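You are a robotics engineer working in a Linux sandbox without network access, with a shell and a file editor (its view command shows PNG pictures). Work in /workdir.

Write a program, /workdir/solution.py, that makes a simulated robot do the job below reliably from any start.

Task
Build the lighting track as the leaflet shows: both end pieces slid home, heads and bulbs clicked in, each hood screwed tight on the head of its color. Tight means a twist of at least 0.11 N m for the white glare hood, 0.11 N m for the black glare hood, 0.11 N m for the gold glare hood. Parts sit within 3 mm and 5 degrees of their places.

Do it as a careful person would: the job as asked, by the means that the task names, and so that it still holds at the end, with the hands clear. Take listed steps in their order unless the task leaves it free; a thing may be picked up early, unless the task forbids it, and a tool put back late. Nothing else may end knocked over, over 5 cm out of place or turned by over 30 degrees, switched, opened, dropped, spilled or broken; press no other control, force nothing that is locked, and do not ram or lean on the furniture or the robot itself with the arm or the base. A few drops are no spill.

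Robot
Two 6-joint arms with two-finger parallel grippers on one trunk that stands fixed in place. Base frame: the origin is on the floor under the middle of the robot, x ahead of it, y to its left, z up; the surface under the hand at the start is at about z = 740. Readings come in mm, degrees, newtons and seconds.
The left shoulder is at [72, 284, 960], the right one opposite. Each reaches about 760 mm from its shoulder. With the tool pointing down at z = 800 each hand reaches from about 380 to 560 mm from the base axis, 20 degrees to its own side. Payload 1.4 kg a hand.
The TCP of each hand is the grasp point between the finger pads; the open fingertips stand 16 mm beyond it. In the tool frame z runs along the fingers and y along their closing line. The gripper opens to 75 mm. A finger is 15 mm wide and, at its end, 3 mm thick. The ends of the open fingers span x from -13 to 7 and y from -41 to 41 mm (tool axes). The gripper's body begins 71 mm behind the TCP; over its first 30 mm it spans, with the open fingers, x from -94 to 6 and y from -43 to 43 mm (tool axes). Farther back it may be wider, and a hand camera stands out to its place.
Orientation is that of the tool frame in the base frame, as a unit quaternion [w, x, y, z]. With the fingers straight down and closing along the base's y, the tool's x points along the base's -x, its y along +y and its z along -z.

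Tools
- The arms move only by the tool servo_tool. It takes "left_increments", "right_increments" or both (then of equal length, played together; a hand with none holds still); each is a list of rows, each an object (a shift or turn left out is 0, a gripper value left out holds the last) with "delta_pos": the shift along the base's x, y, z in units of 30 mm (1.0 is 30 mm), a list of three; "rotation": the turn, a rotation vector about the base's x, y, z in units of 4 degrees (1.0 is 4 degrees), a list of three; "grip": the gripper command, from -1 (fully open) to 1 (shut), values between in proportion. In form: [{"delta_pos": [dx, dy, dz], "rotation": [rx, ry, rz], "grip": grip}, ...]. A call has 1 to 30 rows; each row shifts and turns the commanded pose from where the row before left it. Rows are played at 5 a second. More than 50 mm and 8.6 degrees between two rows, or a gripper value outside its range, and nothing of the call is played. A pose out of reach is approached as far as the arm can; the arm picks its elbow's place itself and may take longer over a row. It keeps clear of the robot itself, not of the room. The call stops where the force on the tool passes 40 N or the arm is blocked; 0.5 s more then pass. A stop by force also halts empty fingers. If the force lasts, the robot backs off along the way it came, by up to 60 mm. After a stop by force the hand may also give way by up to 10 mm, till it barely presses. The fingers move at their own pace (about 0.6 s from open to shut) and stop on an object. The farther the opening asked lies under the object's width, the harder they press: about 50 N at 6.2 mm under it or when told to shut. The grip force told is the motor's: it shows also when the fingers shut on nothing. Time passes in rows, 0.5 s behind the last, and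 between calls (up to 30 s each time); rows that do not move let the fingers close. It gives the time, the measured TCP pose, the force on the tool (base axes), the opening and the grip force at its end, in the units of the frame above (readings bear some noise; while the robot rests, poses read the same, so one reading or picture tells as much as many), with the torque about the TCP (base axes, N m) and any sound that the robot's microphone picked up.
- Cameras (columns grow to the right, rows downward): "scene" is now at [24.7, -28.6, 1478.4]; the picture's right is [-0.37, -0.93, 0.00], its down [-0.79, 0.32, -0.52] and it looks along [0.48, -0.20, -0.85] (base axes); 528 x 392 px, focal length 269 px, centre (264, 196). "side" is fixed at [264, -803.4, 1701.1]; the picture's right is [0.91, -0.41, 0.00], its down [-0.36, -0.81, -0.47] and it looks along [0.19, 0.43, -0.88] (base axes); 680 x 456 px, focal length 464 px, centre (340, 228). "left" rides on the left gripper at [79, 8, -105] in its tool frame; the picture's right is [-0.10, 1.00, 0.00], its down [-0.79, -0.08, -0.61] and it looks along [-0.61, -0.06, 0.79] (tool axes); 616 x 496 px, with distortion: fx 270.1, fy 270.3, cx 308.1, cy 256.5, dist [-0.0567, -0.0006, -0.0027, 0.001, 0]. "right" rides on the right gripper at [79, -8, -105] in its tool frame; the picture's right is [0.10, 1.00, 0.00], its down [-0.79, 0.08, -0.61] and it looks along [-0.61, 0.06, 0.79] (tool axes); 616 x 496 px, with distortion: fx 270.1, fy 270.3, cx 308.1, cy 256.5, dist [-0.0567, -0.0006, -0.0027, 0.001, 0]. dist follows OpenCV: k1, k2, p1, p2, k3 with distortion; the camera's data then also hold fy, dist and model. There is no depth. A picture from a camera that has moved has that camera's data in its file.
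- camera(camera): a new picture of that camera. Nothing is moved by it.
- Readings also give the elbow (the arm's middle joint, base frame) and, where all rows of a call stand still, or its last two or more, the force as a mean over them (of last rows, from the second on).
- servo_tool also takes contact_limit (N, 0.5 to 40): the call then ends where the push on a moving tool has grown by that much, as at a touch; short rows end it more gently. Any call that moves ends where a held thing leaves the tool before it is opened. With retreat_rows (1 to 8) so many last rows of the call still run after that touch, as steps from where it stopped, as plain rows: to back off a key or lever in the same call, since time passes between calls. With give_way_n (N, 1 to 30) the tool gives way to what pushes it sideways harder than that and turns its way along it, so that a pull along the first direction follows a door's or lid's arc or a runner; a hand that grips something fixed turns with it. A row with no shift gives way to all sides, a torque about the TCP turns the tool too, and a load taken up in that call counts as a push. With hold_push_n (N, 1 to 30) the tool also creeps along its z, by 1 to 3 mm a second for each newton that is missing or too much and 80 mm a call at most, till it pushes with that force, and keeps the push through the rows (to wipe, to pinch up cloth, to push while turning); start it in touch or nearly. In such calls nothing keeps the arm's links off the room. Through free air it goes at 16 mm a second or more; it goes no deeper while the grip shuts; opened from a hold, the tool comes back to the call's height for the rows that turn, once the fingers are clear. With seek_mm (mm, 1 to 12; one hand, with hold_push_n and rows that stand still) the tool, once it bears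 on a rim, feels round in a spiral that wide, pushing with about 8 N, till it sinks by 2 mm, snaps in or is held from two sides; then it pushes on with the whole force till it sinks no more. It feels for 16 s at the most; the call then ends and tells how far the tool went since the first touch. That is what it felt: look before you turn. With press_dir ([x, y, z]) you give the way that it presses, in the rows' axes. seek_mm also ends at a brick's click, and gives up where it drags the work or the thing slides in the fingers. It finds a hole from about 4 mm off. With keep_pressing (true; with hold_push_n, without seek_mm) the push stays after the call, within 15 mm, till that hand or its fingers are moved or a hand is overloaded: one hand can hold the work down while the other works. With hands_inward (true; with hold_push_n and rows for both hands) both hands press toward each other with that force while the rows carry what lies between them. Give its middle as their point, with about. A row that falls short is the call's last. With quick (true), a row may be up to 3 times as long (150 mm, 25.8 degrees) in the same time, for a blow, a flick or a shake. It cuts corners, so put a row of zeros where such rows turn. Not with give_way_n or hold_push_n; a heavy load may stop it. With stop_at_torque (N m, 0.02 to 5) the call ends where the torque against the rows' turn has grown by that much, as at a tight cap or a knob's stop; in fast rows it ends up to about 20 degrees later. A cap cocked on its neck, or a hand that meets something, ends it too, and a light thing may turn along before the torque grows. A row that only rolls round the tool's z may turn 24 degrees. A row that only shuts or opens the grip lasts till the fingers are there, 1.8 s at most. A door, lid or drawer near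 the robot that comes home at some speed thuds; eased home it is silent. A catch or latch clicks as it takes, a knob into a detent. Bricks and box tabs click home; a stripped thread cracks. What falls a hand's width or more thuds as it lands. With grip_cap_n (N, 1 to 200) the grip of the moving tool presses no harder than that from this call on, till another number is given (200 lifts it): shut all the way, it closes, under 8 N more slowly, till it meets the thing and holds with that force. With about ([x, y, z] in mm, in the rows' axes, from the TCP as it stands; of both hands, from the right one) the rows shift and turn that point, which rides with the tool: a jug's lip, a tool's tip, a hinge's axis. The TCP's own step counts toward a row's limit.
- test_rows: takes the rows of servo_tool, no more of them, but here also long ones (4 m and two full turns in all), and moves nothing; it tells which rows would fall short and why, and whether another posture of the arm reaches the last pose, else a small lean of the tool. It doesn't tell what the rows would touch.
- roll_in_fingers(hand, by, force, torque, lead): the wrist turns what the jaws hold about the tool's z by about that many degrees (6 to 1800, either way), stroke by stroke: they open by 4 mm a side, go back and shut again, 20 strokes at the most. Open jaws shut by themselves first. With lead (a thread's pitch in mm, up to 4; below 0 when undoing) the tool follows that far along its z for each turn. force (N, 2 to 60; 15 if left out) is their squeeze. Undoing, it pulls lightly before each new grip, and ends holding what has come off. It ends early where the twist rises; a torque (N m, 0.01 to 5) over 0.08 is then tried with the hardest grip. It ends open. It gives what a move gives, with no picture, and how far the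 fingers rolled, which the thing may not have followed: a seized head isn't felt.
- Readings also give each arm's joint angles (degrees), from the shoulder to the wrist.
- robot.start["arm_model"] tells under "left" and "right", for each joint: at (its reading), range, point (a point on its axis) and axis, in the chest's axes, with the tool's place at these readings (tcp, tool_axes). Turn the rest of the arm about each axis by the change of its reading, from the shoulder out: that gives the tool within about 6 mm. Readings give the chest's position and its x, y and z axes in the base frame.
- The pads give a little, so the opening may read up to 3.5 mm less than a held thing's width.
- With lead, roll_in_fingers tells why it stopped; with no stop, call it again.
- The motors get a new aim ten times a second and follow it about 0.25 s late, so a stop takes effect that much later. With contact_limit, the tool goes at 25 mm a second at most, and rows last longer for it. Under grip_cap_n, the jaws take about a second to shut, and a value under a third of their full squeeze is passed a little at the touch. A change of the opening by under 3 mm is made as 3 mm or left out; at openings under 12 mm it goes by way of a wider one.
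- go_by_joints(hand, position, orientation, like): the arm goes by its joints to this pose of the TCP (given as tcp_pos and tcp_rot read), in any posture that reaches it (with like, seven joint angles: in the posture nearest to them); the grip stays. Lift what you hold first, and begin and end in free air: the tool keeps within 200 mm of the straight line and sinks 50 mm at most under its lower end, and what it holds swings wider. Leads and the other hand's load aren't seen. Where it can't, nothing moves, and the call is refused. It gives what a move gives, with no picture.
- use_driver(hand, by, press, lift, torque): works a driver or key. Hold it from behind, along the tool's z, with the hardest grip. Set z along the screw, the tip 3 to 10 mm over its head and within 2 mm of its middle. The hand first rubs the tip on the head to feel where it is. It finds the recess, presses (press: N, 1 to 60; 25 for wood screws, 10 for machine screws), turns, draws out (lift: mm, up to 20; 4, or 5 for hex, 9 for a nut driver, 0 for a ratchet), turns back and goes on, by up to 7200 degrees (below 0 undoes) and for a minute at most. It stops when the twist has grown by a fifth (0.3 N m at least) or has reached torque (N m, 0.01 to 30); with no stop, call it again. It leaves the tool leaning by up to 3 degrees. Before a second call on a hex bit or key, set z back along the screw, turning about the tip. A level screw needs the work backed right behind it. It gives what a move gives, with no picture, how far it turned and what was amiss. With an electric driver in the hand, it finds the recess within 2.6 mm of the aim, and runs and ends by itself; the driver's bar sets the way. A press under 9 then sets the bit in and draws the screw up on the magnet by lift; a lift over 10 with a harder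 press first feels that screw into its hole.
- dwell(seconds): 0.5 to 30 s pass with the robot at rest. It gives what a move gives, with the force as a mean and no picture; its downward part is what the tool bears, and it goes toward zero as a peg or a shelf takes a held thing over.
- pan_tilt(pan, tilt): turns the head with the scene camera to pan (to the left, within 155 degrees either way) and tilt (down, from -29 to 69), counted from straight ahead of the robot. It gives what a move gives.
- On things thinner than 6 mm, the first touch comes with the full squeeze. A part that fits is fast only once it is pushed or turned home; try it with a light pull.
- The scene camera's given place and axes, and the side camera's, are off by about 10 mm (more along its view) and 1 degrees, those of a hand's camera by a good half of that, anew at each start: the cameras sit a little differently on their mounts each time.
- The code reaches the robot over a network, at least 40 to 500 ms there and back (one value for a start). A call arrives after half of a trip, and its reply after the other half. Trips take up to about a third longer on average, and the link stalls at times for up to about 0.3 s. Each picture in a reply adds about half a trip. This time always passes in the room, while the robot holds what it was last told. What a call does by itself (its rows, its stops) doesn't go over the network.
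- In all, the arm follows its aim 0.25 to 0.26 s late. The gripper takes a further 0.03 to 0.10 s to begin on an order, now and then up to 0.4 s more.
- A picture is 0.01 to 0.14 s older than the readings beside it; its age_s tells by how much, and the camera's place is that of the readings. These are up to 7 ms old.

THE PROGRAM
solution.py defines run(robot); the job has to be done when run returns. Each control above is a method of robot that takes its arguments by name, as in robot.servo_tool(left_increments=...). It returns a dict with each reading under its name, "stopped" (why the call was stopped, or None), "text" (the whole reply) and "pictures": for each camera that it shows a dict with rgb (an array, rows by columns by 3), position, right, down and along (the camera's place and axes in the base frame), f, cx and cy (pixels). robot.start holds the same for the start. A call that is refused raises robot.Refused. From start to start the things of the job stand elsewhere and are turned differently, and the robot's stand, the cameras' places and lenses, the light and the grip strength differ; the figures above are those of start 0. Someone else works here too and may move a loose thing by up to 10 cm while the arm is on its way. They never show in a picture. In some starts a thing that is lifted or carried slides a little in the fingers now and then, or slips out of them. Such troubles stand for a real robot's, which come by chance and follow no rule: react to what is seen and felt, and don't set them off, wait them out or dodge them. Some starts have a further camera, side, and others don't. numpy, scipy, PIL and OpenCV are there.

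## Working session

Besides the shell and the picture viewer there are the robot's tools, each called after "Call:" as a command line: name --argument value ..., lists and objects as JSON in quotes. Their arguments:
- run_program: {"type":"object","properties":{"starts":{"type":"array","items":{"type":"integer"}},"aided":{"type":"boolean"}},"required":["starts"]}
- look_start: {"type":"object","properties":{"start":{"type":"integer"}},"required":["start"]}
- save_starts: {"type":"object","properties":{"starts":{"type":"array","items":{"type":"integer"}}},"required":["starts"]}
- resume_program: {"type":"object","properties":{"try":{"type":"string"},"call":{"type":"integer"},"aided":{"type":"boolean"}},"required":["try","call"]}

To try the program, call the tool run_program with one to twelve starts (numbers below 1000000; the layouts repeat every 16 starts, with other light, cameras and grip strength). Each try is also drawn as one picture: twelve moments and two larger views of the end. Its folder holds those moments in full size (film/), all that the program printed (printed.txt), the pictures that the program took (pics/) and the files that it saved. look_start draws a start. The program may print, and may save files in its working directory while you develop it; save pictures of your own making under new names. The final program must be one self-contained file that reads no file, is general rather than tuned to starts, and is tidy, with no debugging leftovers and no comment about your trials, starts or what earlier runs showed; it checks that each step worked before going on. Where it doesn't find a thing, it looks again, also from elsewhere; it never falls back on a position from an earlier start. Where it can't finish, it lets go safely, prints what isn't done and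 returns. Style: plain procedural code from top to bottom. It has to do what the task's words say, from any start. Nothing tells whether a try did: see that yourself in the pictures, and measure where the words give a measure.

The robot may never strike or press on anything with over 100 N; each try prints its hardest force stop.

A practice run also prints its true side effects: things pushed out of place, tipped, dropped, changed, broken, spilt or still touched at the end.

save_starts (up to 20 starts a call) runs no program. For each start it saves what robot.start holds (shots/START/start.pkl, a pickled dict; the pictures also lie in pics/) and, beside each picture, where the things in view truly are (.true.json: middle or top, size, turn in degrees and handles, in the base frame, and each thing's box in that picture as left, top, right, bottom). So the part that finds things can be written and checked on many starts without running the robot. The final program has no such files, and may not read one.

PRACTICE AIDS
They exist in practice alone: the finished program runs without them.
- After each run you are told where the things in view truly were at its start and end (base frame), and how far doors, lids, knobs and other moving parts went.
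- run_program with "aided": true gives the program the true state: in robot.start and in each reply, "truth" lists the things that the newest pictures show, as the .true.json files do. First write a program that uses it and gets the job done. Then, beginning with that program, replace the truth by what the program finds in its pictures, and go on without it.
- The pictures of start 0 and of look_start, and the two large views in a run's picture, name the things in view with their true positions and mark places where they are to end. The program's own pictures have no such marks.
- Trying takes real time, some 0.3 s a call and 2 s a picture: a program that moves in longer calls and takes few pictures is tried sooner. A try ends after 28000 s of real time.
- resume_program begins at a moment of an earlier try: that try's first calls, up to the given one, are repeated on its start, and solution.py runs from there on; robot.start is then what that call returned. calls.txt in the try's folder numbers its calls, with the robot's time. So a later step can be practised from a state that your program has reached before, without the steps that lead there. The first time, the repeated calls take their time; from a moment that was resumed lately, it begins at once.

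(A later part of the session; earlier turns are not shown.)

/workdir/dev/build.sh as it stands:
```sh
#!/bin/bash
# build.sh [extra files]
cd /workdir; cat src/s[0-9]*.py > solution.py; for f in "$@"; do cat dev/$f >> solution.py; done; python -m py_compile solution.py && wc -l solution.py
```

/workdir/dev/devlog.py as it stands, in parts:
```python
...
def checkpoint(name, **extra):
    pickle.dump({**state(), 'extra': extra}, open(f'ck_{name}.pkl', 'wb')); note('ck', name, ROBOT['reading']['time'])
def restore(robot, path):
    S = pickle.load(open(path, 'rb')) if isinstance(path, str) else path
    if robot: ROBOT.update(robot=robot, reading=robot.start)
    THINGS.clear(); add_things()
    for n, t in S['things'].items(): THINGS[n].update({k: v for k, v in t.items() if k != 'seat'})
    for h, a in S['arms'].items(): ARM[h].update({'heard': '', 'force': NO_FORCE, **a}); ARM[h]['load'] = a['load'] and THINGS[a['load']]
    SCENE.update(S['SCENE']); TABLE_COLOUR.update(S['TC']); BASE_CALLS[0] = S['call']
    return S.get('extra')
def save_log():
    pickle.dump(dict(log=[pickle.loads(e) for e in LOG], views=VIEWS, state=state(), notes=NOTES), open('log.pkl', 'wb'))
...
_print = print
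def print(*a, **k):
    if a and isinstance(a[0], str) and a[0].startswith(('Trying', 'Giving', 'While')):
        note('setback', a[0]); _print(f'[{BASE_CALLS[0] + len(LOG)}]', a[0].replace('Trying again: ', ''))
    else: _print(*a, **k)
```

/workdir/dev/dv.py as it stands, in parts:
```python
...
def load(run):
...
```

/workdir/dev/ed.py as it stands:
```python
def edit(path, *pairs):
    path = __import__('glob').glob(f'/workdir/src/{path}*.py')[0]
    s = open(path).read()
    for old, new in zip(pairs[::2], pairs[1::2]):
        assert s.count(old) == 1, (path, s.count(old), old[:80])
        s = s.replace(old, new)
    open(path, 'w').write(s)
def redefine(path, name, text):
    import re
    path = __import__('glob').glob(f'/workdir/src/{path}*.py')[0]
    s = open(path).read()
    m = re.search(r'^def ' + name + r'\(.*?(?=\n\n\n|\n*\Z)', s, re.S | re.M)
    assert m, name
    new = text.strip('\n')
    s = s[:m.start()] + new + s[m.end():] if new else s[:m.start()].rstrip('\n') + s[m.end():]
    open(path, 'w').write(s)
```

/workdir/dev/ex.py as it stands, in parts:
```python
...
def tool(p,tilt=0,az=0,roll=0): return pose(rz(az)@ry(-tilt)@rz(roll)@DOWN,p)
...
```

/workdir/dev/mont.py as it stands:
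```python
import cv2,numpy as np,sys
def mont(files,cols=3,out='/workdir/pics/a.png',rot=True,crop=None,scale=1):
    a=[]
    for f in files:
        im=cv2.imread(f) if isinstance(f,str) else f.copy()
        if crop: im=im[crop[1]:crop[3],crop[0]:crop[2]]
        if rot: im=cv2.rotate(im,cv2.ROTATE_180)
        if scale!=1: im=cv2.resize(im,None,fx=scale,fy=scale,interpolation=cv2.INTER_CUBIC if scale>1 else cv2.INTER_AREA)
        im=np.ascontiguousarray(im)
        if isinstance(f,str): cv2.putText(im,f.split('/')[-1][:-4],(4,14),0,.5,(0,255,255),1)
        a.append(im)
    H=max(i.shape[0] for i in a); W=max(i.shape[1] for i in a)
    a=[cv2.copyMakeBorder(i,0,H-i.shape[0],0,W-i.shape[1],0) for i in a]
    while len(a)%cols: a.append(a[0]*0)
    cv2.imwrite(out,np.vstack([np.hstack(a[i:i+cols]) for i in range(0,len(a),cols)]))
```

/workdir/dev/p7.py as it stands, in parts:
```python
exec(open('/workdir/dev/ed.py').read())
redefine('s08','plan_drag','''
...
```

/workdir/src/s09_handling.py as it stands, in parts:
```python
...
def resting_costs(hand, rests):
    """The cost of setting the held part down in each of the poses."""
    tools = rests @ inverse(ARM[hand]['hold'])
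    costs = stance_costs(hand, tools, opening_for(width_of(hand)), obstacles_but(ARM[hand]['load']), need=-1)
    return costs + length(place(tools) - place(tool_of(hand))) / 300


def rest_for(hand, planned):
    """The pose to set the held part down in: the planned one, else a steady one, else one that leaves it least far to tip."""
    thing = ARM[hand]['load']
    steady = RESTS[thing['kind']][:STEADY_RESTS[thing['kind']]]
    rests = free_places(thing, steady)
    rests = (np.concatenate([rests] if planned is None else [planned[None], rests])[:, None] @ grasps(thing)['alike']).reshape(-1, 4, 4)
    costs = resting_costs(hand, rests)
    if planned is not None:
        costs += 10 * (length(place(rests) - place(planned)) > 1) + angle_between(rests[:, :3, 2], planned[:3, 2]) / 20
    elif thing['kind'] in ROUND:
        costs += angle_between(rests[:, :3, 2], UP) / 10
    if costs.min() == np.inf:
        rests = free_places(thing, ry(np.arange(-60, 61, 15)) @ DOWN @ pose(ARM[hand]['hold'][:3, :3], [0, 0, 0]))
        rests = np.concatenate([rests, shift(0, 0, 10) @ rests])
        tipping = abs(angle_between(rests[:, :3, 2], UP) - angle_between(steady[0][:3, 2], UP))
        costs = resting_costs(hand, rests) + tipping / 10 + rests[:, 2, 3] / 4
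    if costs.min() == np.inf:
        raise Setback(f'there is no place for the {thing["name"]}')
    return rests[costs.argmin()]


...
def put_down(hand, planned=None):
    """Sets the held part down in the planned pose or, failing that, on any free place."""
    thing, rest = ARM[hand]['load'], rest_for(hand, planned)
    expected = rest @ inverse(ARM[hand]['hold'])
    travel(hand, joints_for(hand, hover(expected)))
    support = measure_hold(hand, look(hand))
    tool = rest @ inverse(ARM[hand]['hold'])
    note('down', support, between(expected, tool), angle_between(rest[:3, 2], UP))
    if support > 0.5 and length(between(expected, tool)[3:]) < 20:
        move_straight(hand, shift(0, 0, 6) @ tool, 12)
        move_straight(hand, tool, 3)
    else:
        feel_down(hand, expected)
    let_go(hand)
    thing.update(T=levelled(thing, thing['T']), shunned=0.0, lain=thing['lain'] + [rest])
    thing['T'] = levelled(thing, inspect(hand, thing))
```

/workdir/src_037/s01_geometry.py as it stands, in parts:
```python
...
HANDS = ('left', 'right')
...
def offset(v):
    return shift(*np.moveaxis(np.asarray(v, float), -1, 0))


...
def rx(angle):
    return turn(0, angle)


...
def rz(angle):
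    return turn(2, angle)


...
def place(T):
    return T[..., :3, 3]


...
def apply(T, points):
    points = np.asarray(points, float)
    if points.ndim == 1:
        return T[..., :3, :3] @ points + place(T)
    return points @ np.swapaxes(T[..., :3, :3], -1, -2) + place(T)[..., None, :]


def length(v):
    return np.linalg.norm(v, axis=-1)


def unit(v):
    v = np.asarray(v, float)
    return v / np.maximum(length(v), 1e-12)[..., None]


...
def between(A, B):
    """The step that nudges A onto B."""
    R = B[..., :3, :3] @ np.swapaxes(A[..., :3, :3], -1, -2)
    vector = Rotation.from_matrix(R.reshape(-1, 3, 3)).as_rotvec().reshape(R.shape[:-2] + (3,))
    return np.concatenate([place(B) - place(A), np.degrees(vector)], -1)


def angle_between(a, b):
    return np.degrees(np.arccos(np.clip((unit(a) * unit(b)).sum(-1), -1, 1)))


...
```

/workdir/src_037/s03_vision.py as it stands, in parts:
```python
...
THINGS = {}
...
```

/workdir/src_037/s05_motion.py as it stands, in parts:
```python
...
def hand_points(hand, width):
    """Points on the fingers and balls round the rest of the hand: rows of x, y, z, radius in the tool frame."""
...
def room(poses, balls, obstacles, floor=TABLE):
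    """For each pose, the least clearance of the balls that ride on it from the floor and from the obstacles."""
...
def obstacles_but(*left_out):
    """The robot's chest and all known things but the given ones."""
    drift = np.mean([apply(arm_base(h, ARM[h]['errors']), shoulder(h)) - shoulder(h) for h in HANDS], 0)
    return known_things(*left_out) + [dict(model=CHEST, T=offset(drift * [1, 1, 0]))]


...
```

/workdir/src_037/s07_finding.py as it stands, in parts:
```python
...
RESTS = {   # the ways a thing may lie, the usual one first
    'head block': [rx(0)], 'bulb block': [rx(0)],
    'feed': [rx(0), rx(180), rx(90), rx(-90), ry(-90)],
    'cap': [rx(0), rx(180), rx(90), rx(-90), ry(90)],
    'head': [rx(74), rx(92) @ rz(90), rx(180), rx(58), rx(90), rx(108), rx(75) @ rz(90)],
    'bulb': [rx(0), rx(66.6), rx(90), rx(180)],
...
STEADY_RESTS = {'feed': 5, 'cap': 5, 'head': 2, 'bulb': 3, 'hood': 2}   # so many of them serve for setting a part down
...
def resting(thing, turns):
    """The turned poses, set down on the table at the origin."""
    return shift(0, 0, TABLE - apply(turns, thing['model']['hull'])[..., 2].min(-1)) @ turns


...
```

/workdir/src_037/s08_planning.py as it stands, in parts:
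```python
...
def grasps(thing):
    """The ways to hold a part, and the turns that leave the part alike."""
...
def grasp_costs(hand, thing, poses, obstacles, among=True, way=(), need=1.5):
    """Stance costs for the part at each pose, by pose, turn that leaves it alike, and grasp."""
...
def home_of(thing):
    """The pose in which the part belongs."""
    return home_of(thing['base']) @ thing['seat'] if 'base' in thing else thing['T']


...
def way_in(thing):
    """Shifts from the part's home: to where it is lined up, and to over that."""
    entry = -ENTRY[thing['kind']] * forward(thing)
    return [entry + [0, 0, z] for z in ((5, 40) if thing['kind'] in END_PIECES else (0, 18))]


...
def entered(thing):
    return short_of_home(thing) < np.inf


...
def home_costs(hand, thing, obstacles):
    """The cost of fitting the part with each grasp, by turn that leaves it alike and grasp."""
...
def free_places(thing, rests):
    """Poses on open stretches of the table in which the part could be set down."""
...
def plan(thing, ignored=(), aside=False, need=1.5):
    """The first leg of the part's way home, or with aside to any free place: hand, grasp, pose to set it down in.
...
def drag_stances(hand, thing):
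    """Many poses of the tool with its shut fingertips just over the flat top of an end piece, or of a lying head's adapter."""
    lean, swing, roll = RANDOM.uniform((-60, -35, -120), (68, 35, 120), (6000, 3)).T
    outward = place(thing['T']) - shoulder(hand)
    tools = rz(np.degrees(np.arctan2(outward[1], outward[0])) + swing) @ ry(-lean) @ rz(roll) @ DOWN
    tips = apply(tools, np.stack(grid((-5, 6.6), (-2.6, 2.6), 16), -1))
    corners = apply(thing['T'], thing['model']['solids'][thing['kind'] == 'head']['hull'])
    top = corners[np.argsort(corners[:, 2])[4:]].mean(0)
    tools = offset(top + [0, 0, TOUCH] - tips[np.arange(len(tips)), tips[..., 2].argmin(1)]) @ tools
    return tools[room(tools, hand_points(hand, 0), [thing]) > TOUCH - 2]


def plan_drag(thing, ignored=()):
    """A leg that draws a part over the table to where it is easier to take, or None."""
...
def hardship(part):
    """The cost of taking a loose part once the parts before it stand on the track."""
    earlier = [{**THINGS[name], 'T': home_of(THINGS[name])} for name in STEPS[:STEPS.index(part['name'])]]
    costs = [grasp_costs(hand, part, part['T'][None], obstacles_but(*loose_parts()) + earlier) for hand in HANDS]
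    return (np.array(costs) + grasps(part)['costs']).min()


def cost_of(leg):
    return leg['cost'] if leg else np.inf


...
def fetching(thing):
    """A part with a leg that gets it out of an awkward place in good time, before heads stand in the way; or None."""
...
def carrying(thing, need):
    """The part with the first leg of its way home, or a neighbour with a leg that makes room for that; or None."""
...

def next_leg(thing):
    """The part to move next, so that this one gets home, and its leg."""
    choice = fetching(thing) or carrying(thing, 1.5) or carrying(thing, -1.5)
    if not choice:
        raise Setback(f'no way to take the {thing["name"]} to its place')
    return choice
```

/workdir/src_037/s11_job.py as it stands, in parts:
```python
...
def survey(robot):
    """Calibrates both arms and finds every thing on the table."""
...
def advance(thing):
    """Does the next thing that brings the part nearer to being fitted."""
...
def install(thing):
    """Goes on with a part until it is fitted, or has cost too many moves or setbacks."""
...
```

View /workdir/runs/037_start119/film.png

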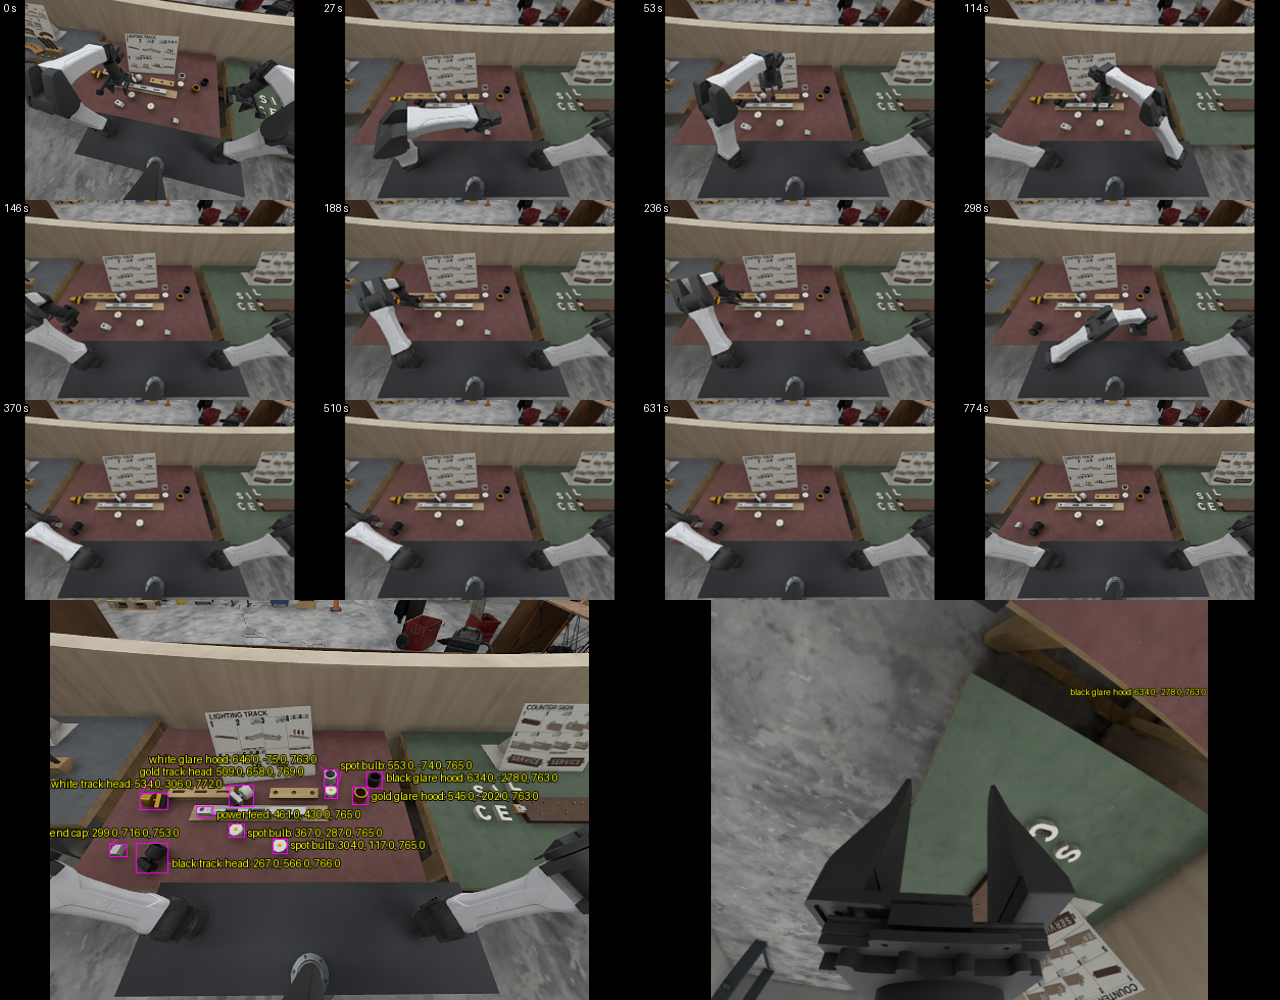

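```bash
cd /workdir && ls -d runs/0[23]*_start{7,23,55,71,103} 2>/dev/null; cat > dev/t103.py <<'EOF'
exec(open('/workdir/dev/lib.py').read())
for run in sys.argv[1:]:
    import os
    f=f'/workdir/runs/{run}/ck_powerfeed_done.pkl'
    if not os.path.exists(f): continue
    restore(None,f); t=THINGS['end cap']; g=grasps(t); print(run,place(t['T']).round(),place(home_of(t)).round())
    fin=np.nonzero(g['final'])[0]
    tr=room(home_of(t)@g['poses'],hand_points('left',31),[THINGS['track']])
    lean=lambda i:round(np.degrees(np.arctan2((home_of(t)@g['poses'][i])[1,2],-(home_of(t)@g['poses'][i])[2,2])))
    for h in HANDS:
        c=home_costs(h,t,obstacles_but(t)).min(0); raw=grasp_costs(h,t,home_of(t)[None],obstacles_but(t),g['final'],way_in(t))[0].min(0)
        tk=grasp_costs(h,t,t['T'][None],obstacles_but(t))[0].min(0)
        print(' ',h,[(int(i),lean(i),round(float(raw[i]),1),round(float(c[i]),1),round(float(tr[i]),1),round(float(tk[i]),1)) for i in fin if raw[i]<np.inf])
    for i in range(4):
        p,leg=next_leg(t); print('   ',p['name'],leg['hand'],round(leg['cost'],1),None if leg.get('rest') is None else place(leg['rest']).round())
        if leg.get('rest') is None: break
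        p['T']=leg['rest']; p['lain']=p['lain']+[leg['rest']]
EOF
OMP_NUM_THREADS=1 python dev/t103.py $(cd runs; ls -d 0[23]*_start{7,23,55,71} 2>/dev/null)
```

```text
runs/027_start7
runs/028_start23
runs/032_start55
runs/033_start71
runs/034_start71
runs/035_start103
runs/036_start103
027_start7 [260. -80. 753.] [475.  29. 765.]
  left [(26, -45, 2.7, inf, 0.7, inf), (27, -40, 2.3, inf, 0.9, inf), (28, -35, 2.1, inf, 1.2, inf), (29, -30, 1.9, inf, 1.6, inf), (30, -25, 1.6, inf, 2.1, inf), (31, -20, 1.3, 1.3, 2.6, inf), (32, -15, 1.1, 1.1, 3.3, inf), (33, -10, 0.9, 0.9, 4.0, inf), (34, -5, 0.7, 0.7, 4.7, inf), (35, 0, 3.2, 3.2, 5.5, inf)]
  right [(96, 55, 3.0, 3.0, 3.9, inf), (97, 50, 2.8, 2.8, 3.8, inf), (98, 45, 2.6, 2.6, 3.7, inf), (99, 40, 2.3, 2.3, 3.8, inf), (100, 35, 2.1, 2.1, 3.9, inf), (101, 30, 1.9, 1.9, 3.2, inf), (102, 25, 1.6, 1.6, 2.7, inf), (103, 20, 1.3, inf, 2.2, inf), (104, 15, 1.1, inf, 1.8, inf), (105, 10, 0.9, inf, 1.4, inf), (106, 5, 2.5, inf, 1.2, inf)]
    end cap right 7.3 [ 280. -100.  753.]
    end cap left 1.3 None
028_start23 [253. -89. 753.] [468.  21. 765.]
  left [(26, -45, 2.6, inf, 0.7, inf), (27, -40, 2.3, inf, 0.9, inf), (28, -35, 2.1, inf, 1.2, inf), (29, -30, 1.9, inf, 1.6, inf), (30, -25, 1.6, inf, 2.1, inf), (31, -20, 1.3, 1.3, 2.6, inf), (32, -15, 1.1, 1.1, 3.3, inf), (33, -10, 0.9, 0.9, 4.0, inf), (34, -5, 0.7, 0.7, 4.7, inf), (35, 0, 3.2, 3.2, 5.5, inf)]
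  right [(96, 55, 3.0, 3.0, 3.9, inf), (97, 50, 2.8, 2.8, 3.8, inf), (98, 45, 2.6, 2.6, 3.7, inf), (99, 40, 2.3, 2.3, 3.8, inf), (100, 35, 2.1, 2.1, 3.9, inf), (101, 30, 1.9, 1.9, 3.2, inf), (102, 25, 1.6, 1.6, 2.7, inf), (103, 20, 1.3, inf, 2.2, inf), (104, 15, 1.1, inf, 1.8, inf), (105, 10, 0.9, inf, 1.4, inf), (106, 5, 2.0, inf, 1.2, inf)]
    end cap right 7.3 [ 280. -130.  753.]
    end cap left 1.3 None
032_start55 [222. -75. 753.] [439.  31. 765.]
  left [(26, -45, 2.6, inf, 0.7, inf), (27, -40, 2.3, inf, 0.9, inf), (28, -35, 2.1, inf, 1.2, inf), (29, -30, 1.9, inf, 1.6, inf), (30, -25, 1.6, inf, 2.1, inf), (31, -20, 1.3, 1.3, 2.6, inf), (32, -15, 1.1, 1.1, 3.3, inf), (33, -10, 0.9, 0.9, 4.0, inf), (34, -5, 0.7, 0.7, 4.7, inf), (35, 0, 2.8, 2.8, 5.5, inf)]
  right [(96, 55, 3.0, 3.0, 3.9, inf), (97, 50, 2.8, 2.8, 3.8, inf), (98, 45, 2.6, 2.6, 3.7, inf), (99, 40, 2.3, 2.3, 3.8, inf), (100, 35, 2.1, 2.1, 3.9, inf), (101, 30, 1.9, 1.9, 3.2, inf), (102, 25, 1.6, 1.6, 2.7, inf), (103, 20, 1.3, inf, 2.2, inf), (104, 15, 1.1, inf, 1.8, inf), (105, 10, 0.9, inf, 1.4, inf), (106, 5, 2.1, inf, 1.2, inf)]
    end cap right 7.3 [280. -10. 753.]
    end cap left 1.3 None
033_start71 [232. -95. 753.] [448.  14. 765.]
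  left [(27, -40, 2.3, inf, 0.9, inf), (28, -35, 2.1, inf, 1.2, inf), (29, -30, 1.9, inf, 1.6, inf), (30, -25, 1.6, inf, 2.1, inf), (31, -20, 1.3, 1.3, 2.6, inf), (32, -15, 1.1, 1.1, 3.3, inf), (33, -10, 0.9, 0.9, 4.0, inf), (34, -5, 0.7, 0.7, 4.7, inf), (35, 0, 3.3, 3.3, 5.5, inf)]
  right [(96, 55, 3.0, 3.0, 3.4, inf), (97, 50, 2.8, 2.8, 3.8, inf), (98, 45, 2.6, 2.6, 3.7, inf), (99, 40, 2.3, 2.3, 3.8, inf), (100, 35, 2.1, 2.1, 3.9, inf), (101, 30, 1.9, 1.9, 3.2, inf), (102, 25, 1.6, 1.6, 2.7, inf), (103, 20, 1.3, inf, 2.2, inf), (104, 15, 1.1, inf, 1.8, inf), (105, 10, 0.9, inf, 1.4, inf), (106, 5, 2.1, inf, 1.2, inf)]
    end cap right 7.3 [280. -10. 753.]
    end cap left 1.3 None
034_start71 [231. -95. 753.] [447.  14. 765.]
  left [(27, -40, 2.3, inf, 0.9, inf), (28, -35, 2.1, inf, 1.2, inf), (29, -30, 1.9, inf, 1.6, inf), (30, -25, 1.6, inf, 2.1, inf), (31, -20, 1.3, 1.3, 2.6, inf), (32, -15, 1.1, 1.1, 3.3, inf), (33, -10, 0.9, 0.9, 4.0, inf), (34, -5, 0.7, 0.7, 4.7, inf), (35, 0, 3.2, 3.2, 5.5, inf)]
  right [(96, 55, 3.0, 3.0, 3.3, inf), (97, 50, 2.8, 2.8, 3.8, inf), (98, 45, 2.6, 2.6, 3.7, inf), (99, 40, 2.3, 2.3, 3.8, inf), (100, 35, 2.1, 2.1, 3.9, inf), (101, 30, 1.9, 1.9, 3.2, inf), (102, 25, 1.6, 1.6, 2.7, inf), (103, 20, 1.3, inf, 2.2, inf), (104, 15, 1.1, inf, 1.8, inf), (105, 10, 0.9, inf, 1.4, inf), (106, 5, 1.8, inf, 1.2, inf)]
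    end cap right 7.3 [280. -10. 753.]
    end cap left 1.3 None
```

```bash
cd /workdir && python - <<'EOF'
import cv2,numpy as np
n=['135_right','139_right','141_right','147_right','153_left','155_left','163_left','167_left','172_left','176_left','178_left','183_left','185_left','191_left','196_left','203_left']
ims=[cv2.imread(f'runs/037_start119/pics/{k}.png')[40:330,140:480] for k in n]
ims=[np.ascontiguousarray(i) for i in ims]
for k,i in zip(n,ims): cv2.putText(i,str(k),(5,20),0,0.6,(0,255,255),2)
m=np.vstack([np.hstack(ims[i:i+4]) for i in (0,4,8,12)])
cv2.imwrite('pics/a.png',cv2.resize(m,None,fx=1.1,fy=1.1))
EOF
```

```text
(no output)
```

View /workdir/pics/a.png

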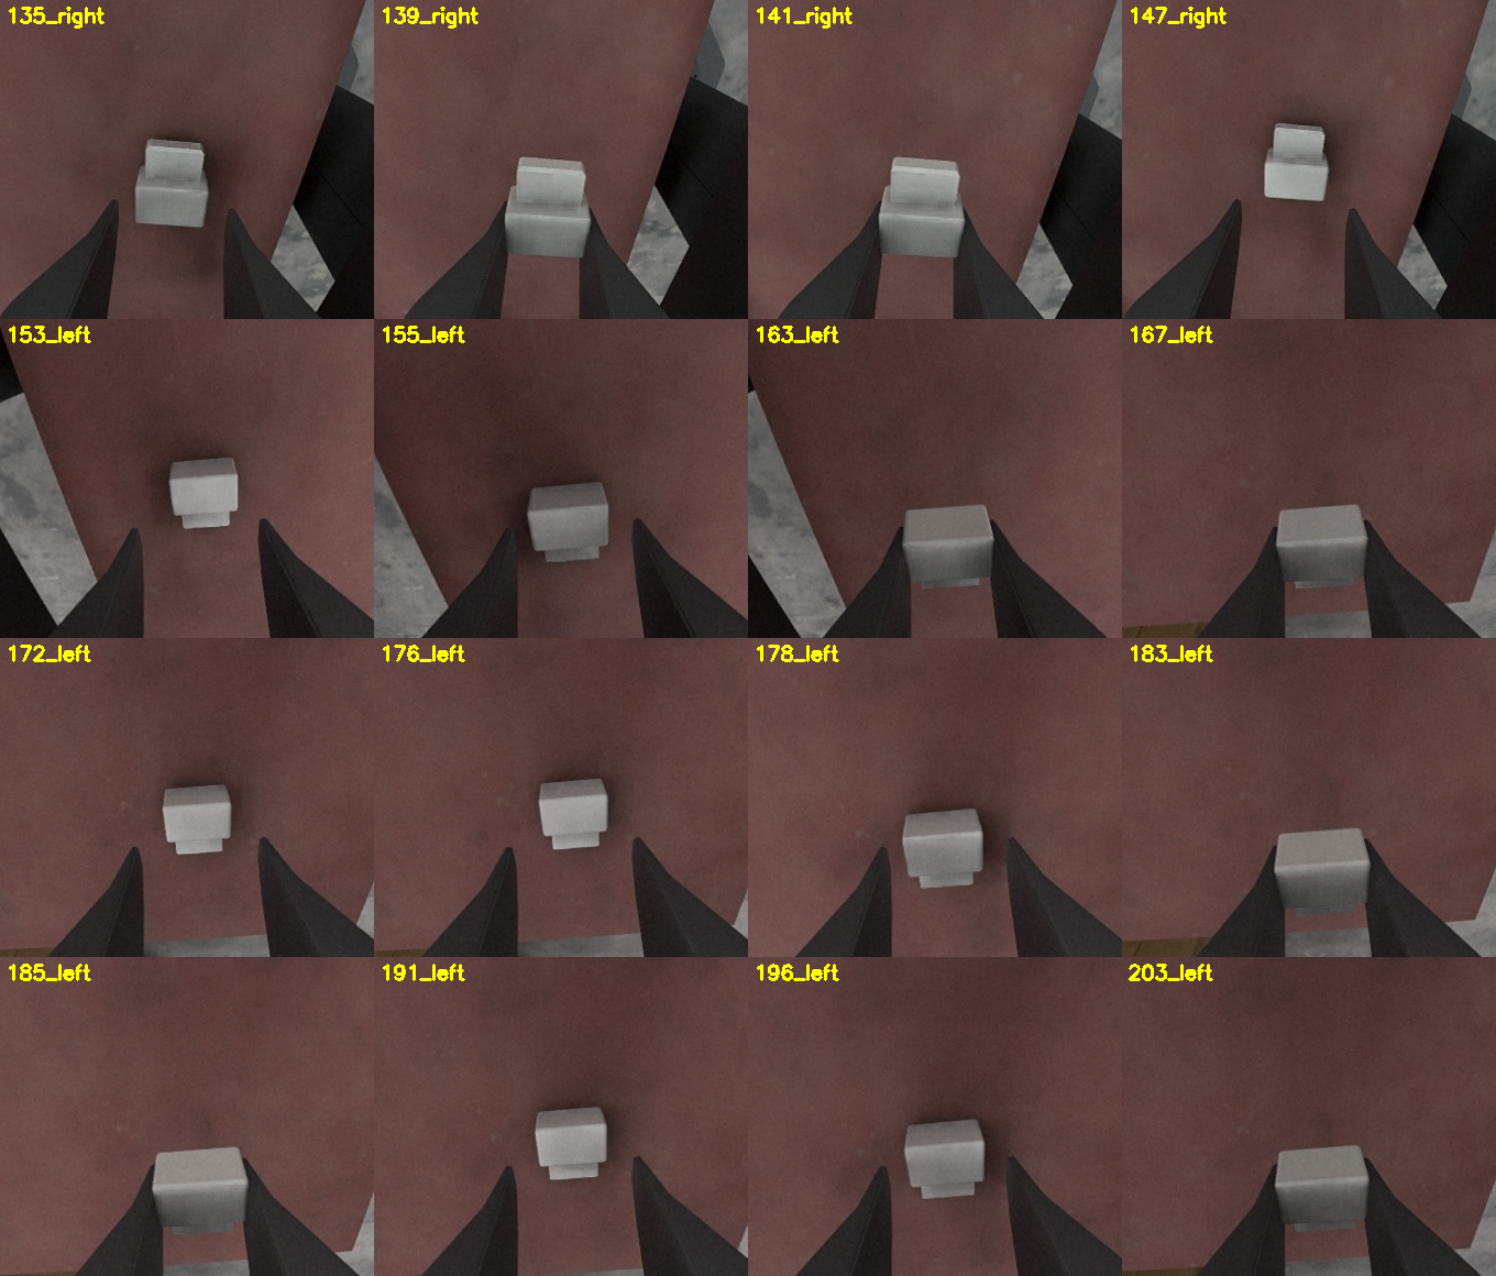

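```bash
cd /workdir && cat > dev/e15.py <<'EOF'
def run(robot):
    try:
        survey(robot); checkpoint('survey')
        install(THINGS['power feed']); checkpoint('powerfeed_done')
        t = THINGS['end cap']
        for k in range(4):
            checkpoint(f'cap{k}')
            try: advance(t)
            except Setback as e: print(f'Trying again: {e}.')
            if t['fitted']: break
    finally:
        save_log()
        for n in NOTES:
            if n[1] in ('leg', 'down', 'flip', 'inspect'): _print(n[0], *[np.round(x, 2 if isinstance(x, float) else 0) if isinstance(x, (float, np.ndarray)) else x for x in n[1:]])
EOF
dev/build.sh devlog.py e15.py
```

```text
2538 solution.py
```

Call:
run_program --starts '[119]' --aided true

```text
start 119: the program ran to its end; ended at 382 s after 171 calls; force stops 0; side effects: none; picture: runs/038_start119/film.png
truly, at the start (base frame, mm): power feed middle [286.0, 363.0, 753.0], turned -108.0 degrees; end cap middle [245.0, -81.0, 753.0], turned 90.0 degrees; white track head middle [534.0, 306.0, 772.0], turned 49.0 degrees; black track head middle [475.0, 451.0, 780.0], turned 158.0 degrees; gold track head middle [509.0, 658.0, 769.0], turned 173.0 degrees; spot bulb middle [553.0, -74.0, 765.0], turned 106.0 degrees; spot bulb middle [367.0, 287.0, 765.0], turned -61.0 degrees; spot bulb middle [304.0, 117.0, 765.0], turned -80.0 degrees; white glare hood middle [646.0, -75.0, 763.0], turned 69.0 degrees; black glare hood middle [634.0, -278.0, 763.0], turned -85.0 degrees; gold glare hood middle [545.0, -202.0, 763.0], turned 120.0 degrees; bulb block middle [558.0, 85.0, 751.0], turned -90.0 degrees; head block middle [561.0, 490.0, 751.0], turned -90.0 degrees
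truly, at the end (base frame, mm): power feed middle [461.0, 430.0, 765.0], turned -90.0 degrees; end cap middle [257.0, 594.0, 753.0], turned -90.0 degrees; white track head middle [534.0, 306.0, 772.0], turned 49.0 degrees; black track head middle [366.0, 501.0, 766.0], turned 123.0 degrees; gold track head middle [509.0, 658.0, 769.0], turned 173.0 degrees; spot bulb middle [553.0, -74.0, 765.0], turned 106.0 degrees; spot bulb middle [367.0, 287.0, 765.0], turned -61.0 degrees; spot bulb middle [304.0, 117.0, 765.0], turned -80.0 degrees; white glare hood middle [646.0, -75.0, 763.0], turned 69.0 degrees; black glare hood middle [634.0, -278.0, 763.0], turned -85.0 degrees; gold glare hood middle [545.0, -202.0, 763.0], turned 120.0 degrees; head block middle [561.0, 490.0, 751.0], turned -90.0 degrees
[54] the black head slipped out of the fingers.
42 leg black head left 5.13 True 75.0 12.25
45 inspect black head 0.72 0.94 [ 1. -4.  2.  1.  0.  0.]
47 inspect black head 0.78 0.94 [ 0.  0. -1. -0. -0.  0.]
59 leg power feed left 0.98 False 53 0.0
62 flip 0.91 0.75 1.0
62 inspect power feed 0.91 0.98 [ 2. -0.  0.  0. -0. -0.]
64 flip 0.92 0.77 1.0
64 inspect power feed 0.92 0.97 [-0. -0.  0.  0. -0. -0.]
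95 leg end cap right 7.32 True 53 0.0
99 flip 0.85 0.67 1.0
99 inspect end cap 0.85 0.97 [-1.  1. -0.  0. -0.  0.]
101 flip 0.88 0.67 1.0
101 inspect end cap 0.88 0.96 [ 1. -0. -0.  0. -0. -0.]
109 down 0.86 [ 0. -0.  0.  0.  0. -0.] 0.0
114 flip 0.86 0.68 1.0
114 inspect end cap 0.86 0.98 [-1. -1. -0.  0. -0. -0.]
114 leg end cap left 7.32 True 53 0.0
119 flip 0.98 0.7 1.0
119 inspect end cap 0.98 0.96 [ 2. -1.  0. -0.  0.  0.]
121 flip 0.96 0.68 1.0
121 inspect end cap 0.96 0.95 [ 2.  1.  0. -1.  0.  0.]
134 down 0.81 [-0.  0.  0.  0.  0. -0.] 0.0
139 flip 0.94 0.73 1.0
139 inspect end cap 0.94 0.96 [ 0. -2.  0.  0. -0. -0.]
139 leg end cap left 7.32 True 53 0.0
142 flip 0.91 0.74 1.0
142 inspect end cap 0.91 0.96 [ 1.  0.  0.  0. -0. -0.]
144 flip 0.92 0.64 1.0
144 inspect end cap 0.92 0.95 [-1. -0.  0.  2. -1. -0.]
150 down 0.78 [ 0. -0. -0. -0. -0. -0.] 0.0
155 flip 0.9 0.73 1.0
155 inspect end cap 0.9 0.97 [ 1. -2.  0.  0. -0. -0.]
155 leg end cap left 7.32 True 53 0.0
158 flip 0.95 0.75 1.0
158 inspect end cap 0.95 0.97 [-1.  0.  0.  0. -0. -0.]
160 flip 0.93 0.66 1.0
160 inspect end cap 0.93 0.95 [-1.  1.  0.  2. -1.  0.]
166 down 0.82 [ 0.  0.  0. -0. -0.  0.] 0.0
171 flip 0.92 0.76 1.0
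171 inspect end cap 0.92 0.96 [-0. -1.  0.  0. -0. -0.]
```

```bash
cd /workdir && cat > dev/t104.py <<'EOF'
exec(open('/workdir/dev/lib.py').read())
for k in (0,1,2,3):
    restore(None,f'/workdir/runs/038_start119/ck_cap{k}.pkl'); t=THINGS['end cap']; g=grasps(t); print(k,place(t['T']).round(),place(home_of(t)).round(),[place(T).round() for T in t['lain']])
    fin=np.nonzero(g['final'])[0]
    tr=room(home_of(t)@g['poses'],hand_points('left',31),[THINGS['track']])
    for h in HANDS:
        c=home_costs(h,t,obstacles_but(t)).min(0)
        tk=grasp_costs(h,t,t['T'][None],obstacles_but(t))[0].min(0)
        print(' ',h,[(int(i),round(float(c[i]),2),round(float(tk[i]),2)) for i in fin if c[i]<np.inf])
    p,leg=next_leg(t); print('   ',p['name'],leg['hand'],round(leg['cost'],2),None if leg.get('rest') is None else place(leg['rest']).round(), np.argmin(length(between(leg['grasp'],g['poses']))))
print({n:place(t['T']).round() for n,t in THINGS.items()})
EOF
OMP_NUM_THREADS=1 python dev/t104.py
```

```text
0 [265. -56. 753.] [481.  51. 765.] []
  left [(31, 1.35, inf), (32, 1.11, inf), (33, 0.88, inf), (34, 0.67, inf), (35, 2.92, inf)]
  right [(96, 3.0, inf), (97, 2.79, inf), (98, 2.57, inf), (99, 2.34, inf), (100, 2.1, inf), (101, 1.85, inf), (102, 1.6, inf)]
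    end cap right 7.32 [ 280. -100.  753.] 35
1 [ 280. -101.  753.] [481.  51. 765.] [array([ 280., -100.,  753.])]
  left [(31, 1.35, inf), (32, 1.11, inf), (33, 0.88, inf), (34, 0.67, inf), (35, 2.92, inf)]
  right [(96, 3.0, inf), (97, 2.79, inf), (98, 2.57, inf), (99, 2.34, inf), (100, 2.1, inf), (101, 1.85, inf), (102, 1.6, inf)]
    end cap left 7.32 [280. 620. 753.] 107
2 [280. 617. 753.] [481.  51. 765.] [array([ 280., -100.,  753.]), array([280., 620., 753.])]
  left [(31, 1.35, inf), (32, 1.11, inf), (33, 0.88, inf), (34, 0.67, inf), (35, 2.92, inf)]
  right [(96, 3.0, inf), (97, 2.79, inf), (98, 2.57, inf), (99, 2.34, inf), (100, 2.1, inf), (101, 1.85, inf), (102, 1.6, inf)]
    end cap left 7.32 [280. 620. 753.] 107
3 [281. 619. 753.] [481.  51. 765.] [array([ 280., -100.,  753.]), array([280., 620., 753.]), array([280., 620., 753.])]
  left [(31, 1.35, inf), (32, 1.11, inf), (33, 0.88, inf), (34, 0.67, inf), (35, 2.92, inf)]
  right [(96, 3.0, inf), (97, 2.79, inf), (98, 2.57, inf), (99, 2.34, inf), (100, 2.1, inf), (101, 1.85, inf), (102, 1.6, inf)]
    end cap left 7.32 [280. 620. 753.] 107
{'track': array([482., 245., 740.]), 'leaflet': array([738., 232., 873.]), 'head block': array([583., 515., 751.]), 'bulb block': array([578., 109., 751.]), 'power feed': array([482., 455., 765.]), 'end cap': array([281., 619., 753.]), 'white head': array([555., 331., 772.]), 'bulb 1': array([387., 311., 766.]), 'white hood': array([667., -53., 763.]), 'black head': array([388., 524., 766.]), 'bulb 2': array([324., 143., 766.]), 'black hood': array([ 657., -259.,  763.]), 'gold head': array([534., 681., 769.]), 'bulb 3': array([572., -51., 766.]), 'gold hood': array([ 565., -180.,  763.])}
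```

```bash
cd /workdir && python - <<'EOF'
exec(open('/workdir/dev/ed.py').read())
edit('s09', """    steady = RESTS[thing['kind']][:STEADY_RESTS[thing['kind']]]
    rests = free_places(thing, steady)
    rests = (np.concatenate([rests] if planned is None else [planned[None], rests])[:, None] @ grasps(thing)['alike']).reshape(-1, 4, 4)
    costs = resting_costs(hand, rests)
    if planned is not None:
        costs += 10 * (length(place(rests) - place(planned)) > 1) + angle_between(rests[:, :3, 2], planned[:3, 2]) / 20
""", """    steady, alike = RESTS[thing['kind']][:STEADY_RESTS[thing['kind']]], grasps(thing)['alike']
    rests = free_places(thing, steady)
    rests = (np.concatenate([rests] if planned is None else [planned[None], rests])[:, None] @ alike).reshape(-1, 4, 4)
    costs = resting_costs(hand, rests)
    if planned is not None:
        costs += 10 * (np.arange(len(rests)) >= len(alike)) + angle_between(rests[:, :3, 2], planned[:3, 2]) / 20
""", "lain=thing['lain'] + [rest])", "lain=thing['lain'] + [rest if planned is None else planned])")
EOF
cat > dev/t105.py <<'EOF'
import pickle,glob,numpy as np
np.set_printoptions(precision=1,suppress=True,linewidth=190)
rows=[]
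for f in sorted(glob.glob('/workdir/runs/03[234]_start*/log.pkl')):
    D=pickle.load(open(f,'rb')); name=None; hand=None
    for n in D['notes']:
        if n[1]=='leg': name=n[2]; hand=n[3]
        if n[1]=='twist': tw=n
        if n[1]=='seat' and 'hood' in (name or ''):
            tr=D['log'][n[0]-1][2].get('truth') or []
            c=name.split()[0]
            g=lambda s:next((t for t in tr if t['name']==s),None)
            hd,he=g(c+' glare hood'),g(c+' track head')
            if hd and he: rows.append((f.split('/')[-2],name,hand,np.array(hd['centre'])-he['centre'],hd['centre'][2],hd.get('tilt'),he.get('tilt'),n[4],tw[4]))
print(len(rows)); print([t for t in tr if 'hood' in t['name']][0])
d=np.array([np.hypot(*r[3][:2]) for r in rows]); print(np.percentile(d,[50,75,90,95,99,100]))
for i in np.argsort(-d)[:16]: print(*rows[i])
print()
for i in np.argsort(-np.array([np.hypot(*r[7][:2]) for r in rows]))[:8]: print(*rows[i])
EOF
python dev/t105.py
```

```text
95
{'name': 'white glare hood', 'centre': [561.0, 130.0, 865.0], 'size': [58.0, 58.0, 46.0], 'yaw': 116.0, 'tilt': 0, 'foot_top_z': [842.0, 888.0]}
[  1.    1.    1.    1.4  12.1 180.2]
032_start55 black hood left [-174.   47.  -11.] 769.0 90 105 [ 0.3 -0.5 -0.8 -0.2 -0.7 -0. ] [-0.6 -1.6 -0.6 -0.3  0.6  3.5]
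032_start49 white hood left [-1.  1. 59.] 865.0 1 1 [-1.1  0.5 -0.8  0.1  0.   0. ] [-0.6  2.6 -3.4  0.2  0.1  1.7]
032_start54 black hood right [ 1. -1. 60.] 866.0 1 1 [ 0.  -0.7 -0.8  0.4  0.6  0. ] [ 0.4 -2.  -0.4 -0.4 -0.4  2.3]
033_start62 black hood left [ 1. -1. 59.] 865.0 1 1 [ 0.8 -0.2 -0.6 -0.4 -0.3  0. ] [-0.  -0.8 -0.9 -0.5  0.   1.8]
033_start69 gold hood left [-1.  1. 59.] 865.0 0 0 [-0.9  0.3 -0.6 -0.3 -1.1 -0. ] [ 0.2 -1.2 -1.1  0.1  0.4  3.4]
034_start79 white hood left [ 1.  1. 60.] 866.0 1 1 [-0.1  1.3  0.4 -1.  -0.4 -0. ] [ 1.5 -1.7 -1.2 -0.7 -0.1  3.1]
032_start49 black hood right [-1.  0. 59.] 865.0 0 0 [-0.5 -0.2 -0.7 -0.1  0.5 -0. ] [-0.1  0.1 -1.   0.  -0.5  2.6]
032_start48 gold hood right [ 1.  0. 59.] 865.0 0 0 [ 0.3  0.8 -0.6  0.1 -0.  -0. ] [-0.1 -1.6 -4.9 -0.5  0.6  6.7]
032_start51 black hood left [ 1.  0. 59.] 865.0 1 1 [ 0.4  0.6  0.1 -0.8 -0.2  0. ] [ 0.2  1.5 -1.   0.1  0.2  2.8]
032_start50 black hood right [-1.  0. 59.] 865.0 0 0 [-0.5 -0.  -1.   0.2  0.8 -0. ] [-0.1 -1.2 -3.  -0.  -0.2  3.5]
032_start50 gold hood right [-1.  0. 59.] 865.0 1 1 [-1.1 -0.2 -0.5  0.1 -1.1 -0. ] [-1.2 -1.9 -1.3 -0.   0.1  3.2]
032_start51 white hood left [ 1.  0. 59.] 865.0 1 1 [ 1.4 -0.3 -0.6  0.1  0.8 -0. ] [ 1.2 -0.2 -0.8 -0.1  0.9  2.5]
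032_start53 gold hood left [ 1.  0. 59.] 865.0 1 1 [ 0.8  0.4 -0.9 -0.3 -0.  -0. ] [ 0.9 -1.1 -2.1 -0.4  0.8  3.2]
032_start55 white hood left [ 1.  0. 59.] 865.0 0 0 [-0.  -0.5 -0.2 -0.3  0.7  0. ] [-0.6 -1.6 -0.6 -0.3  0.6  3.5]
032_start48 gold hood right [ 1.  0. 59.] 865.0 1 1 [ 1.7 -0.8 -0.5  1.   1.1 -0. ] [ 1.  -2.9 -1.8 -0.8  0.8  3.4]
032_start48 black hood right [ 0. -1. 59.] 865.0 0 0 [-0.1 -0.2 -1.8  0.4  0.4 -0. ] [-0.7 -1.4 -0.8 -0.5  0.2  3.7]

032_start48 gold hood right [ 1.  0. 59.] 865.0 1 1 [ 1.7 -0.8 -0.5  1.   1.1 -0. ] [ 1.  -2.9 -1.8 -0.8  0.8  3.4]
034_start60 gold hood left [ 0.  0. 59.] 865.0 1 1 [ 1.8 -0.  -1.6 -0.9 -0.2 -0. ] [ 1.1 -3.2 -1.2  0.   0.6  3.2]
033_start65 gold hood right [-1.  0. 59.] 865.0 1 1 [-1.6  0.1  0.4 -0.  -0.9 -0. ] [ 0.8 -2.2 -1.1 -0.2 -0.6  3.6]
034_start72 white hood left [-1.  0. 59.] 865.0 1 1 [-1.6 -0.1 -0.5 -0.2  0.1 -0. ] [-1.2  1.8 -2.5  0.4 -0.8  3. ]
034_start70 gold hood right [-1.  0. 59.] 865.0 0 0 [-1.5  0.4  0.1 -0.3 -0.6  0. ] [ 1.5 -0.2 -1.7 -0.6 -0.7  2.1]
033_start65 white hood left [ 0.  0. 59.] 865.0 0 0 [-1.4 -0.  -0.5  0.1  0.5  0. ] [-0.7  2.7 -2.2 -0.4 -0.1  1.2]
032_start51 white hood left [ 1.  0. 59.] 865.0 1 1 [ 1.4 -0.3 -0.6  0.1  0.8 -0. ] [ 1.2 -0.2 -0.8 -0.1  0.9  2.5]
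034_start79 white hood left [ 1.  1. 60.] 866.0 1 1 [-0.1  1.3  0.4 -1.  -0.4 -0. ] [ 1.5 -1.7 -1.2 -0.7 -0.1  3.1]
```

```bash
cd /workdir && python - <<'EOF'
exec(open('/workdir/dev/ed.py').read())
edit('s08', '''    """Many poses of the tool with its shut fingertips just over the flat top of an end piece, or of a lying head's adapter."""''',
'''    """Many poses of the tool with its shut fingertips just over a part's flat top; on a bulb, over the near edge."""''',
"""    corners = apply(thing['T'], thing['model']['solids'][thing['kind'] == 'head']['hull'])
    top = corners[np.argsort(corners[:, 2])[4:]].mean(0)
""", """    if thing['kind'] == 'bulb':
        top = apply(thing['T'], [0, 0, 25.5]) - 18 * unit(outward * [1, 1, 0])
    else:
        corners = apply(thing['T'], thing['model']['solids'][thing['kind'] == 'head']['hull'])
        top = corners[np.argsort(corners[:, 2])[4:]].mean(0)
""",
'''    choice = fetching(thing) or carrying(thing, 1.5) or carrying(thing, -1.5)
''', '''    choice = fetching(thing) or carrying(thing, 1.5) or carrying(thing, -1.5) or tipping(thing)
''',
'''def next_leg(thing):''', '''def tipping(thing):
    """A bulb that stands just beyond the fingers' grasp, with a leg that tips it over toward the robot; or None."""
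    stranded = thing['kind'] == 'bulb' and thing['T'][2, 2] > 0.99 and not entered(thing) and hardship(thing) == np.inf
    leg = plan_drag(thing) if stranded else None
    return leg and (thing, leg)


def next_leg(thing):''')
edit('s09', "        tipping = abs(", "        tilt = abs(", "+ tipping / 10", "+ tilt / 10")
EOF
cat > dev/t106.py <<'EOF'
exec(open('/workdir/dev/lib.py').read())
restore(None,'/workdir/runs/034_start72/ck_bulb2_done.pkl'); t=THINGS['bulb 3']; T0=t['T'].copy(); print(place(T0),place(THINGS['track']['T']))
tr=place(THINGS['track']['T'])-[561,20,740]
for p in ([776,-358],[795,-340],[805,-335],[812,-330],[821,-328],[830,-328],[840,-328],[850,-328]):
    t.update(T=offset(np.r_[p,T0[2,3]]+tr*[1,1,0]),cleared=0,lain=[]); t0=time.time()
    try:
        part,leg=next_leg(t); tool=t['T']@leg['grasp']
        print(p,part['name'],leg['hand'],round(leg['cost'],1),leg.get('step'),'lean',round(angle_between(tool[:3,2],[0,0,-1])),round(time.time()-t0),end=' ')
        if 'step' in leg:
            out=[]
            for yaw in (-60,-30,0,30,60):
              for d in (15,30):
                T=offset(place(t['T'])*[1,1,0]-[d,0,0])@resting(t,rz(yaw-90)@rx(66.6)); k=t['T']; t['T']=T
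                out.append(round(cost_of(plan(t) or plan(t,need=-1.5)),0)); t['T']=k
            print(out,T[:3,2],end='')
        print()
    except Setback as e: print(p,e)
EOF
OMP_NUM_THREADS=1 python dev/t106.py; sed -n '/^def make_model/,/^def /p' src/s02_shapes.py | tail -22
```

```text
[ 766.94 -370.75  765.5 ] [556.02  10.21 740.  ]
[776, -358] bulb 3 right 5.8 None lean 60 0 
[795, -340] bulb 3 right -4.0 [-110.    0.    0.] lean 51 8 [inf, inf, np.float64(24.0), np.float64(10.0), np.float64(10.0), np.float64(8.0), np.float64(13.0), np.float64(12.0), inf, inf] [-0.46 -0.79  0.4 ]
[805, -335] bulb 3 right -3.9 [-110.    0.    0.] lean 54 6 [inf, inf, np.float64(26.0), np.float64(22.0), np.float64(24.0), np.float64(10.0), np.float64(27.0), np.float64(24.0), inf, inf] [-0.46 -0.79  0.4 ]
[812, -330] bulb 3 right -3.4 [-110.    0.    0.] lean 59 6 [inf, inf, inf, np.float64(25.0), np.float64(27.0), np.float64(11.0), np.float64(29.0), np.float64(13.0), inf, inf] [-0.46 -0.79  0.4 ]
[821, -328] bulb 3 right -3.3 [-110.    0.    0.] lean 62 4 [inf, inf, inf, np.float64(30.0), inf, np.float64(24.0), inf, np.float64(27.0), inf, inf] [-0.46 -0.79  0.4 ]
[830, -328] bulb 3 right -2.8 [-110.    0.    0.] lean 66 3 [inf, inf, inf, inf, inf, inf, inf, inf, inf, inf] [-0.46 -0.79  0.4 ]
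[840, -328] bulb 3 right 0.1 [-110.    0.    0.] lean 68 3 [inf, inf, inf, inf, inf, inf, inf, inf, inf, inf] [-0.46 -0.79  0.4 ]
[850, -328] no way to take the bulb 3 to its place
        return model([box(-105, 105, -27.5, 27.5, -11, 11, 'wood', step=6)],
                     [disc_mark(10.4, 11, 'any', 80 * k) for k in (-1, 0, 1)])
    if kind == 'leaflet':
        stand = [(x, y, z) for x in (-208, 208) for y, z in ((-146, -3), (146, -3), (-63, -173))]
        return model([box(-210, 210, -148, 148, -2, 0, 'white', step=8), wedge(stand, 'white')])
    if kind == 'feed':
        return model([box(-36, 20.2, -18, 18, -13, 13, 'white', 2), tongue(20.2, 36)],
                     [disc_mark(8.9, 13.2, 'any', -15.6), disc_mark(3, 13.3, 'any', 8.1)])
    if kind == 'cap':
        return model([box(-3.1, 19, -18, 18, -13, 13, 'white', 2), tongue(-3.1, -19)])
    if kind == 'head':
        return model([box(-25, 25, -5.85, 5.85, -44.5, -34, 'black'), box(-31, 31, -16.1, 16.1, -34, -13.6, colour, 2),
                      lathe([(7, -13.6), (7, 3.9)], colour), lathe([(24.8, 3.9), (29, 7.9), (29, 36.1)], colour),
                      lathe([(24.9, 36.1), (24.9, 44.5)], colour)], [disc_mark(22.8, 44.5, 'any' if colour == 'white' else colour)])
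    if kind == 'bulb':
        return model([lathe([(8.8, -25.5), (10.1, -24.1), (10.1, -11.3)], 'white'),
                      lathe([(10.1, -11.3), (22.6, 6.4), (22.6, 10.4)], 'white'), lathe([(25, 10.4), (25, 24.6)], 'white')],
                     [disc_mark(22.5, 25.4, 'white'), disc_mark(6.9, 25.6, 'gold')])
    return model([lathe([(29, -23), (29, 23)], colour)], [disc_mark(22.2, 23, 'any'), disc_mark(25, -23, 'any', facing=-1)])


def gripper_model(width):
```

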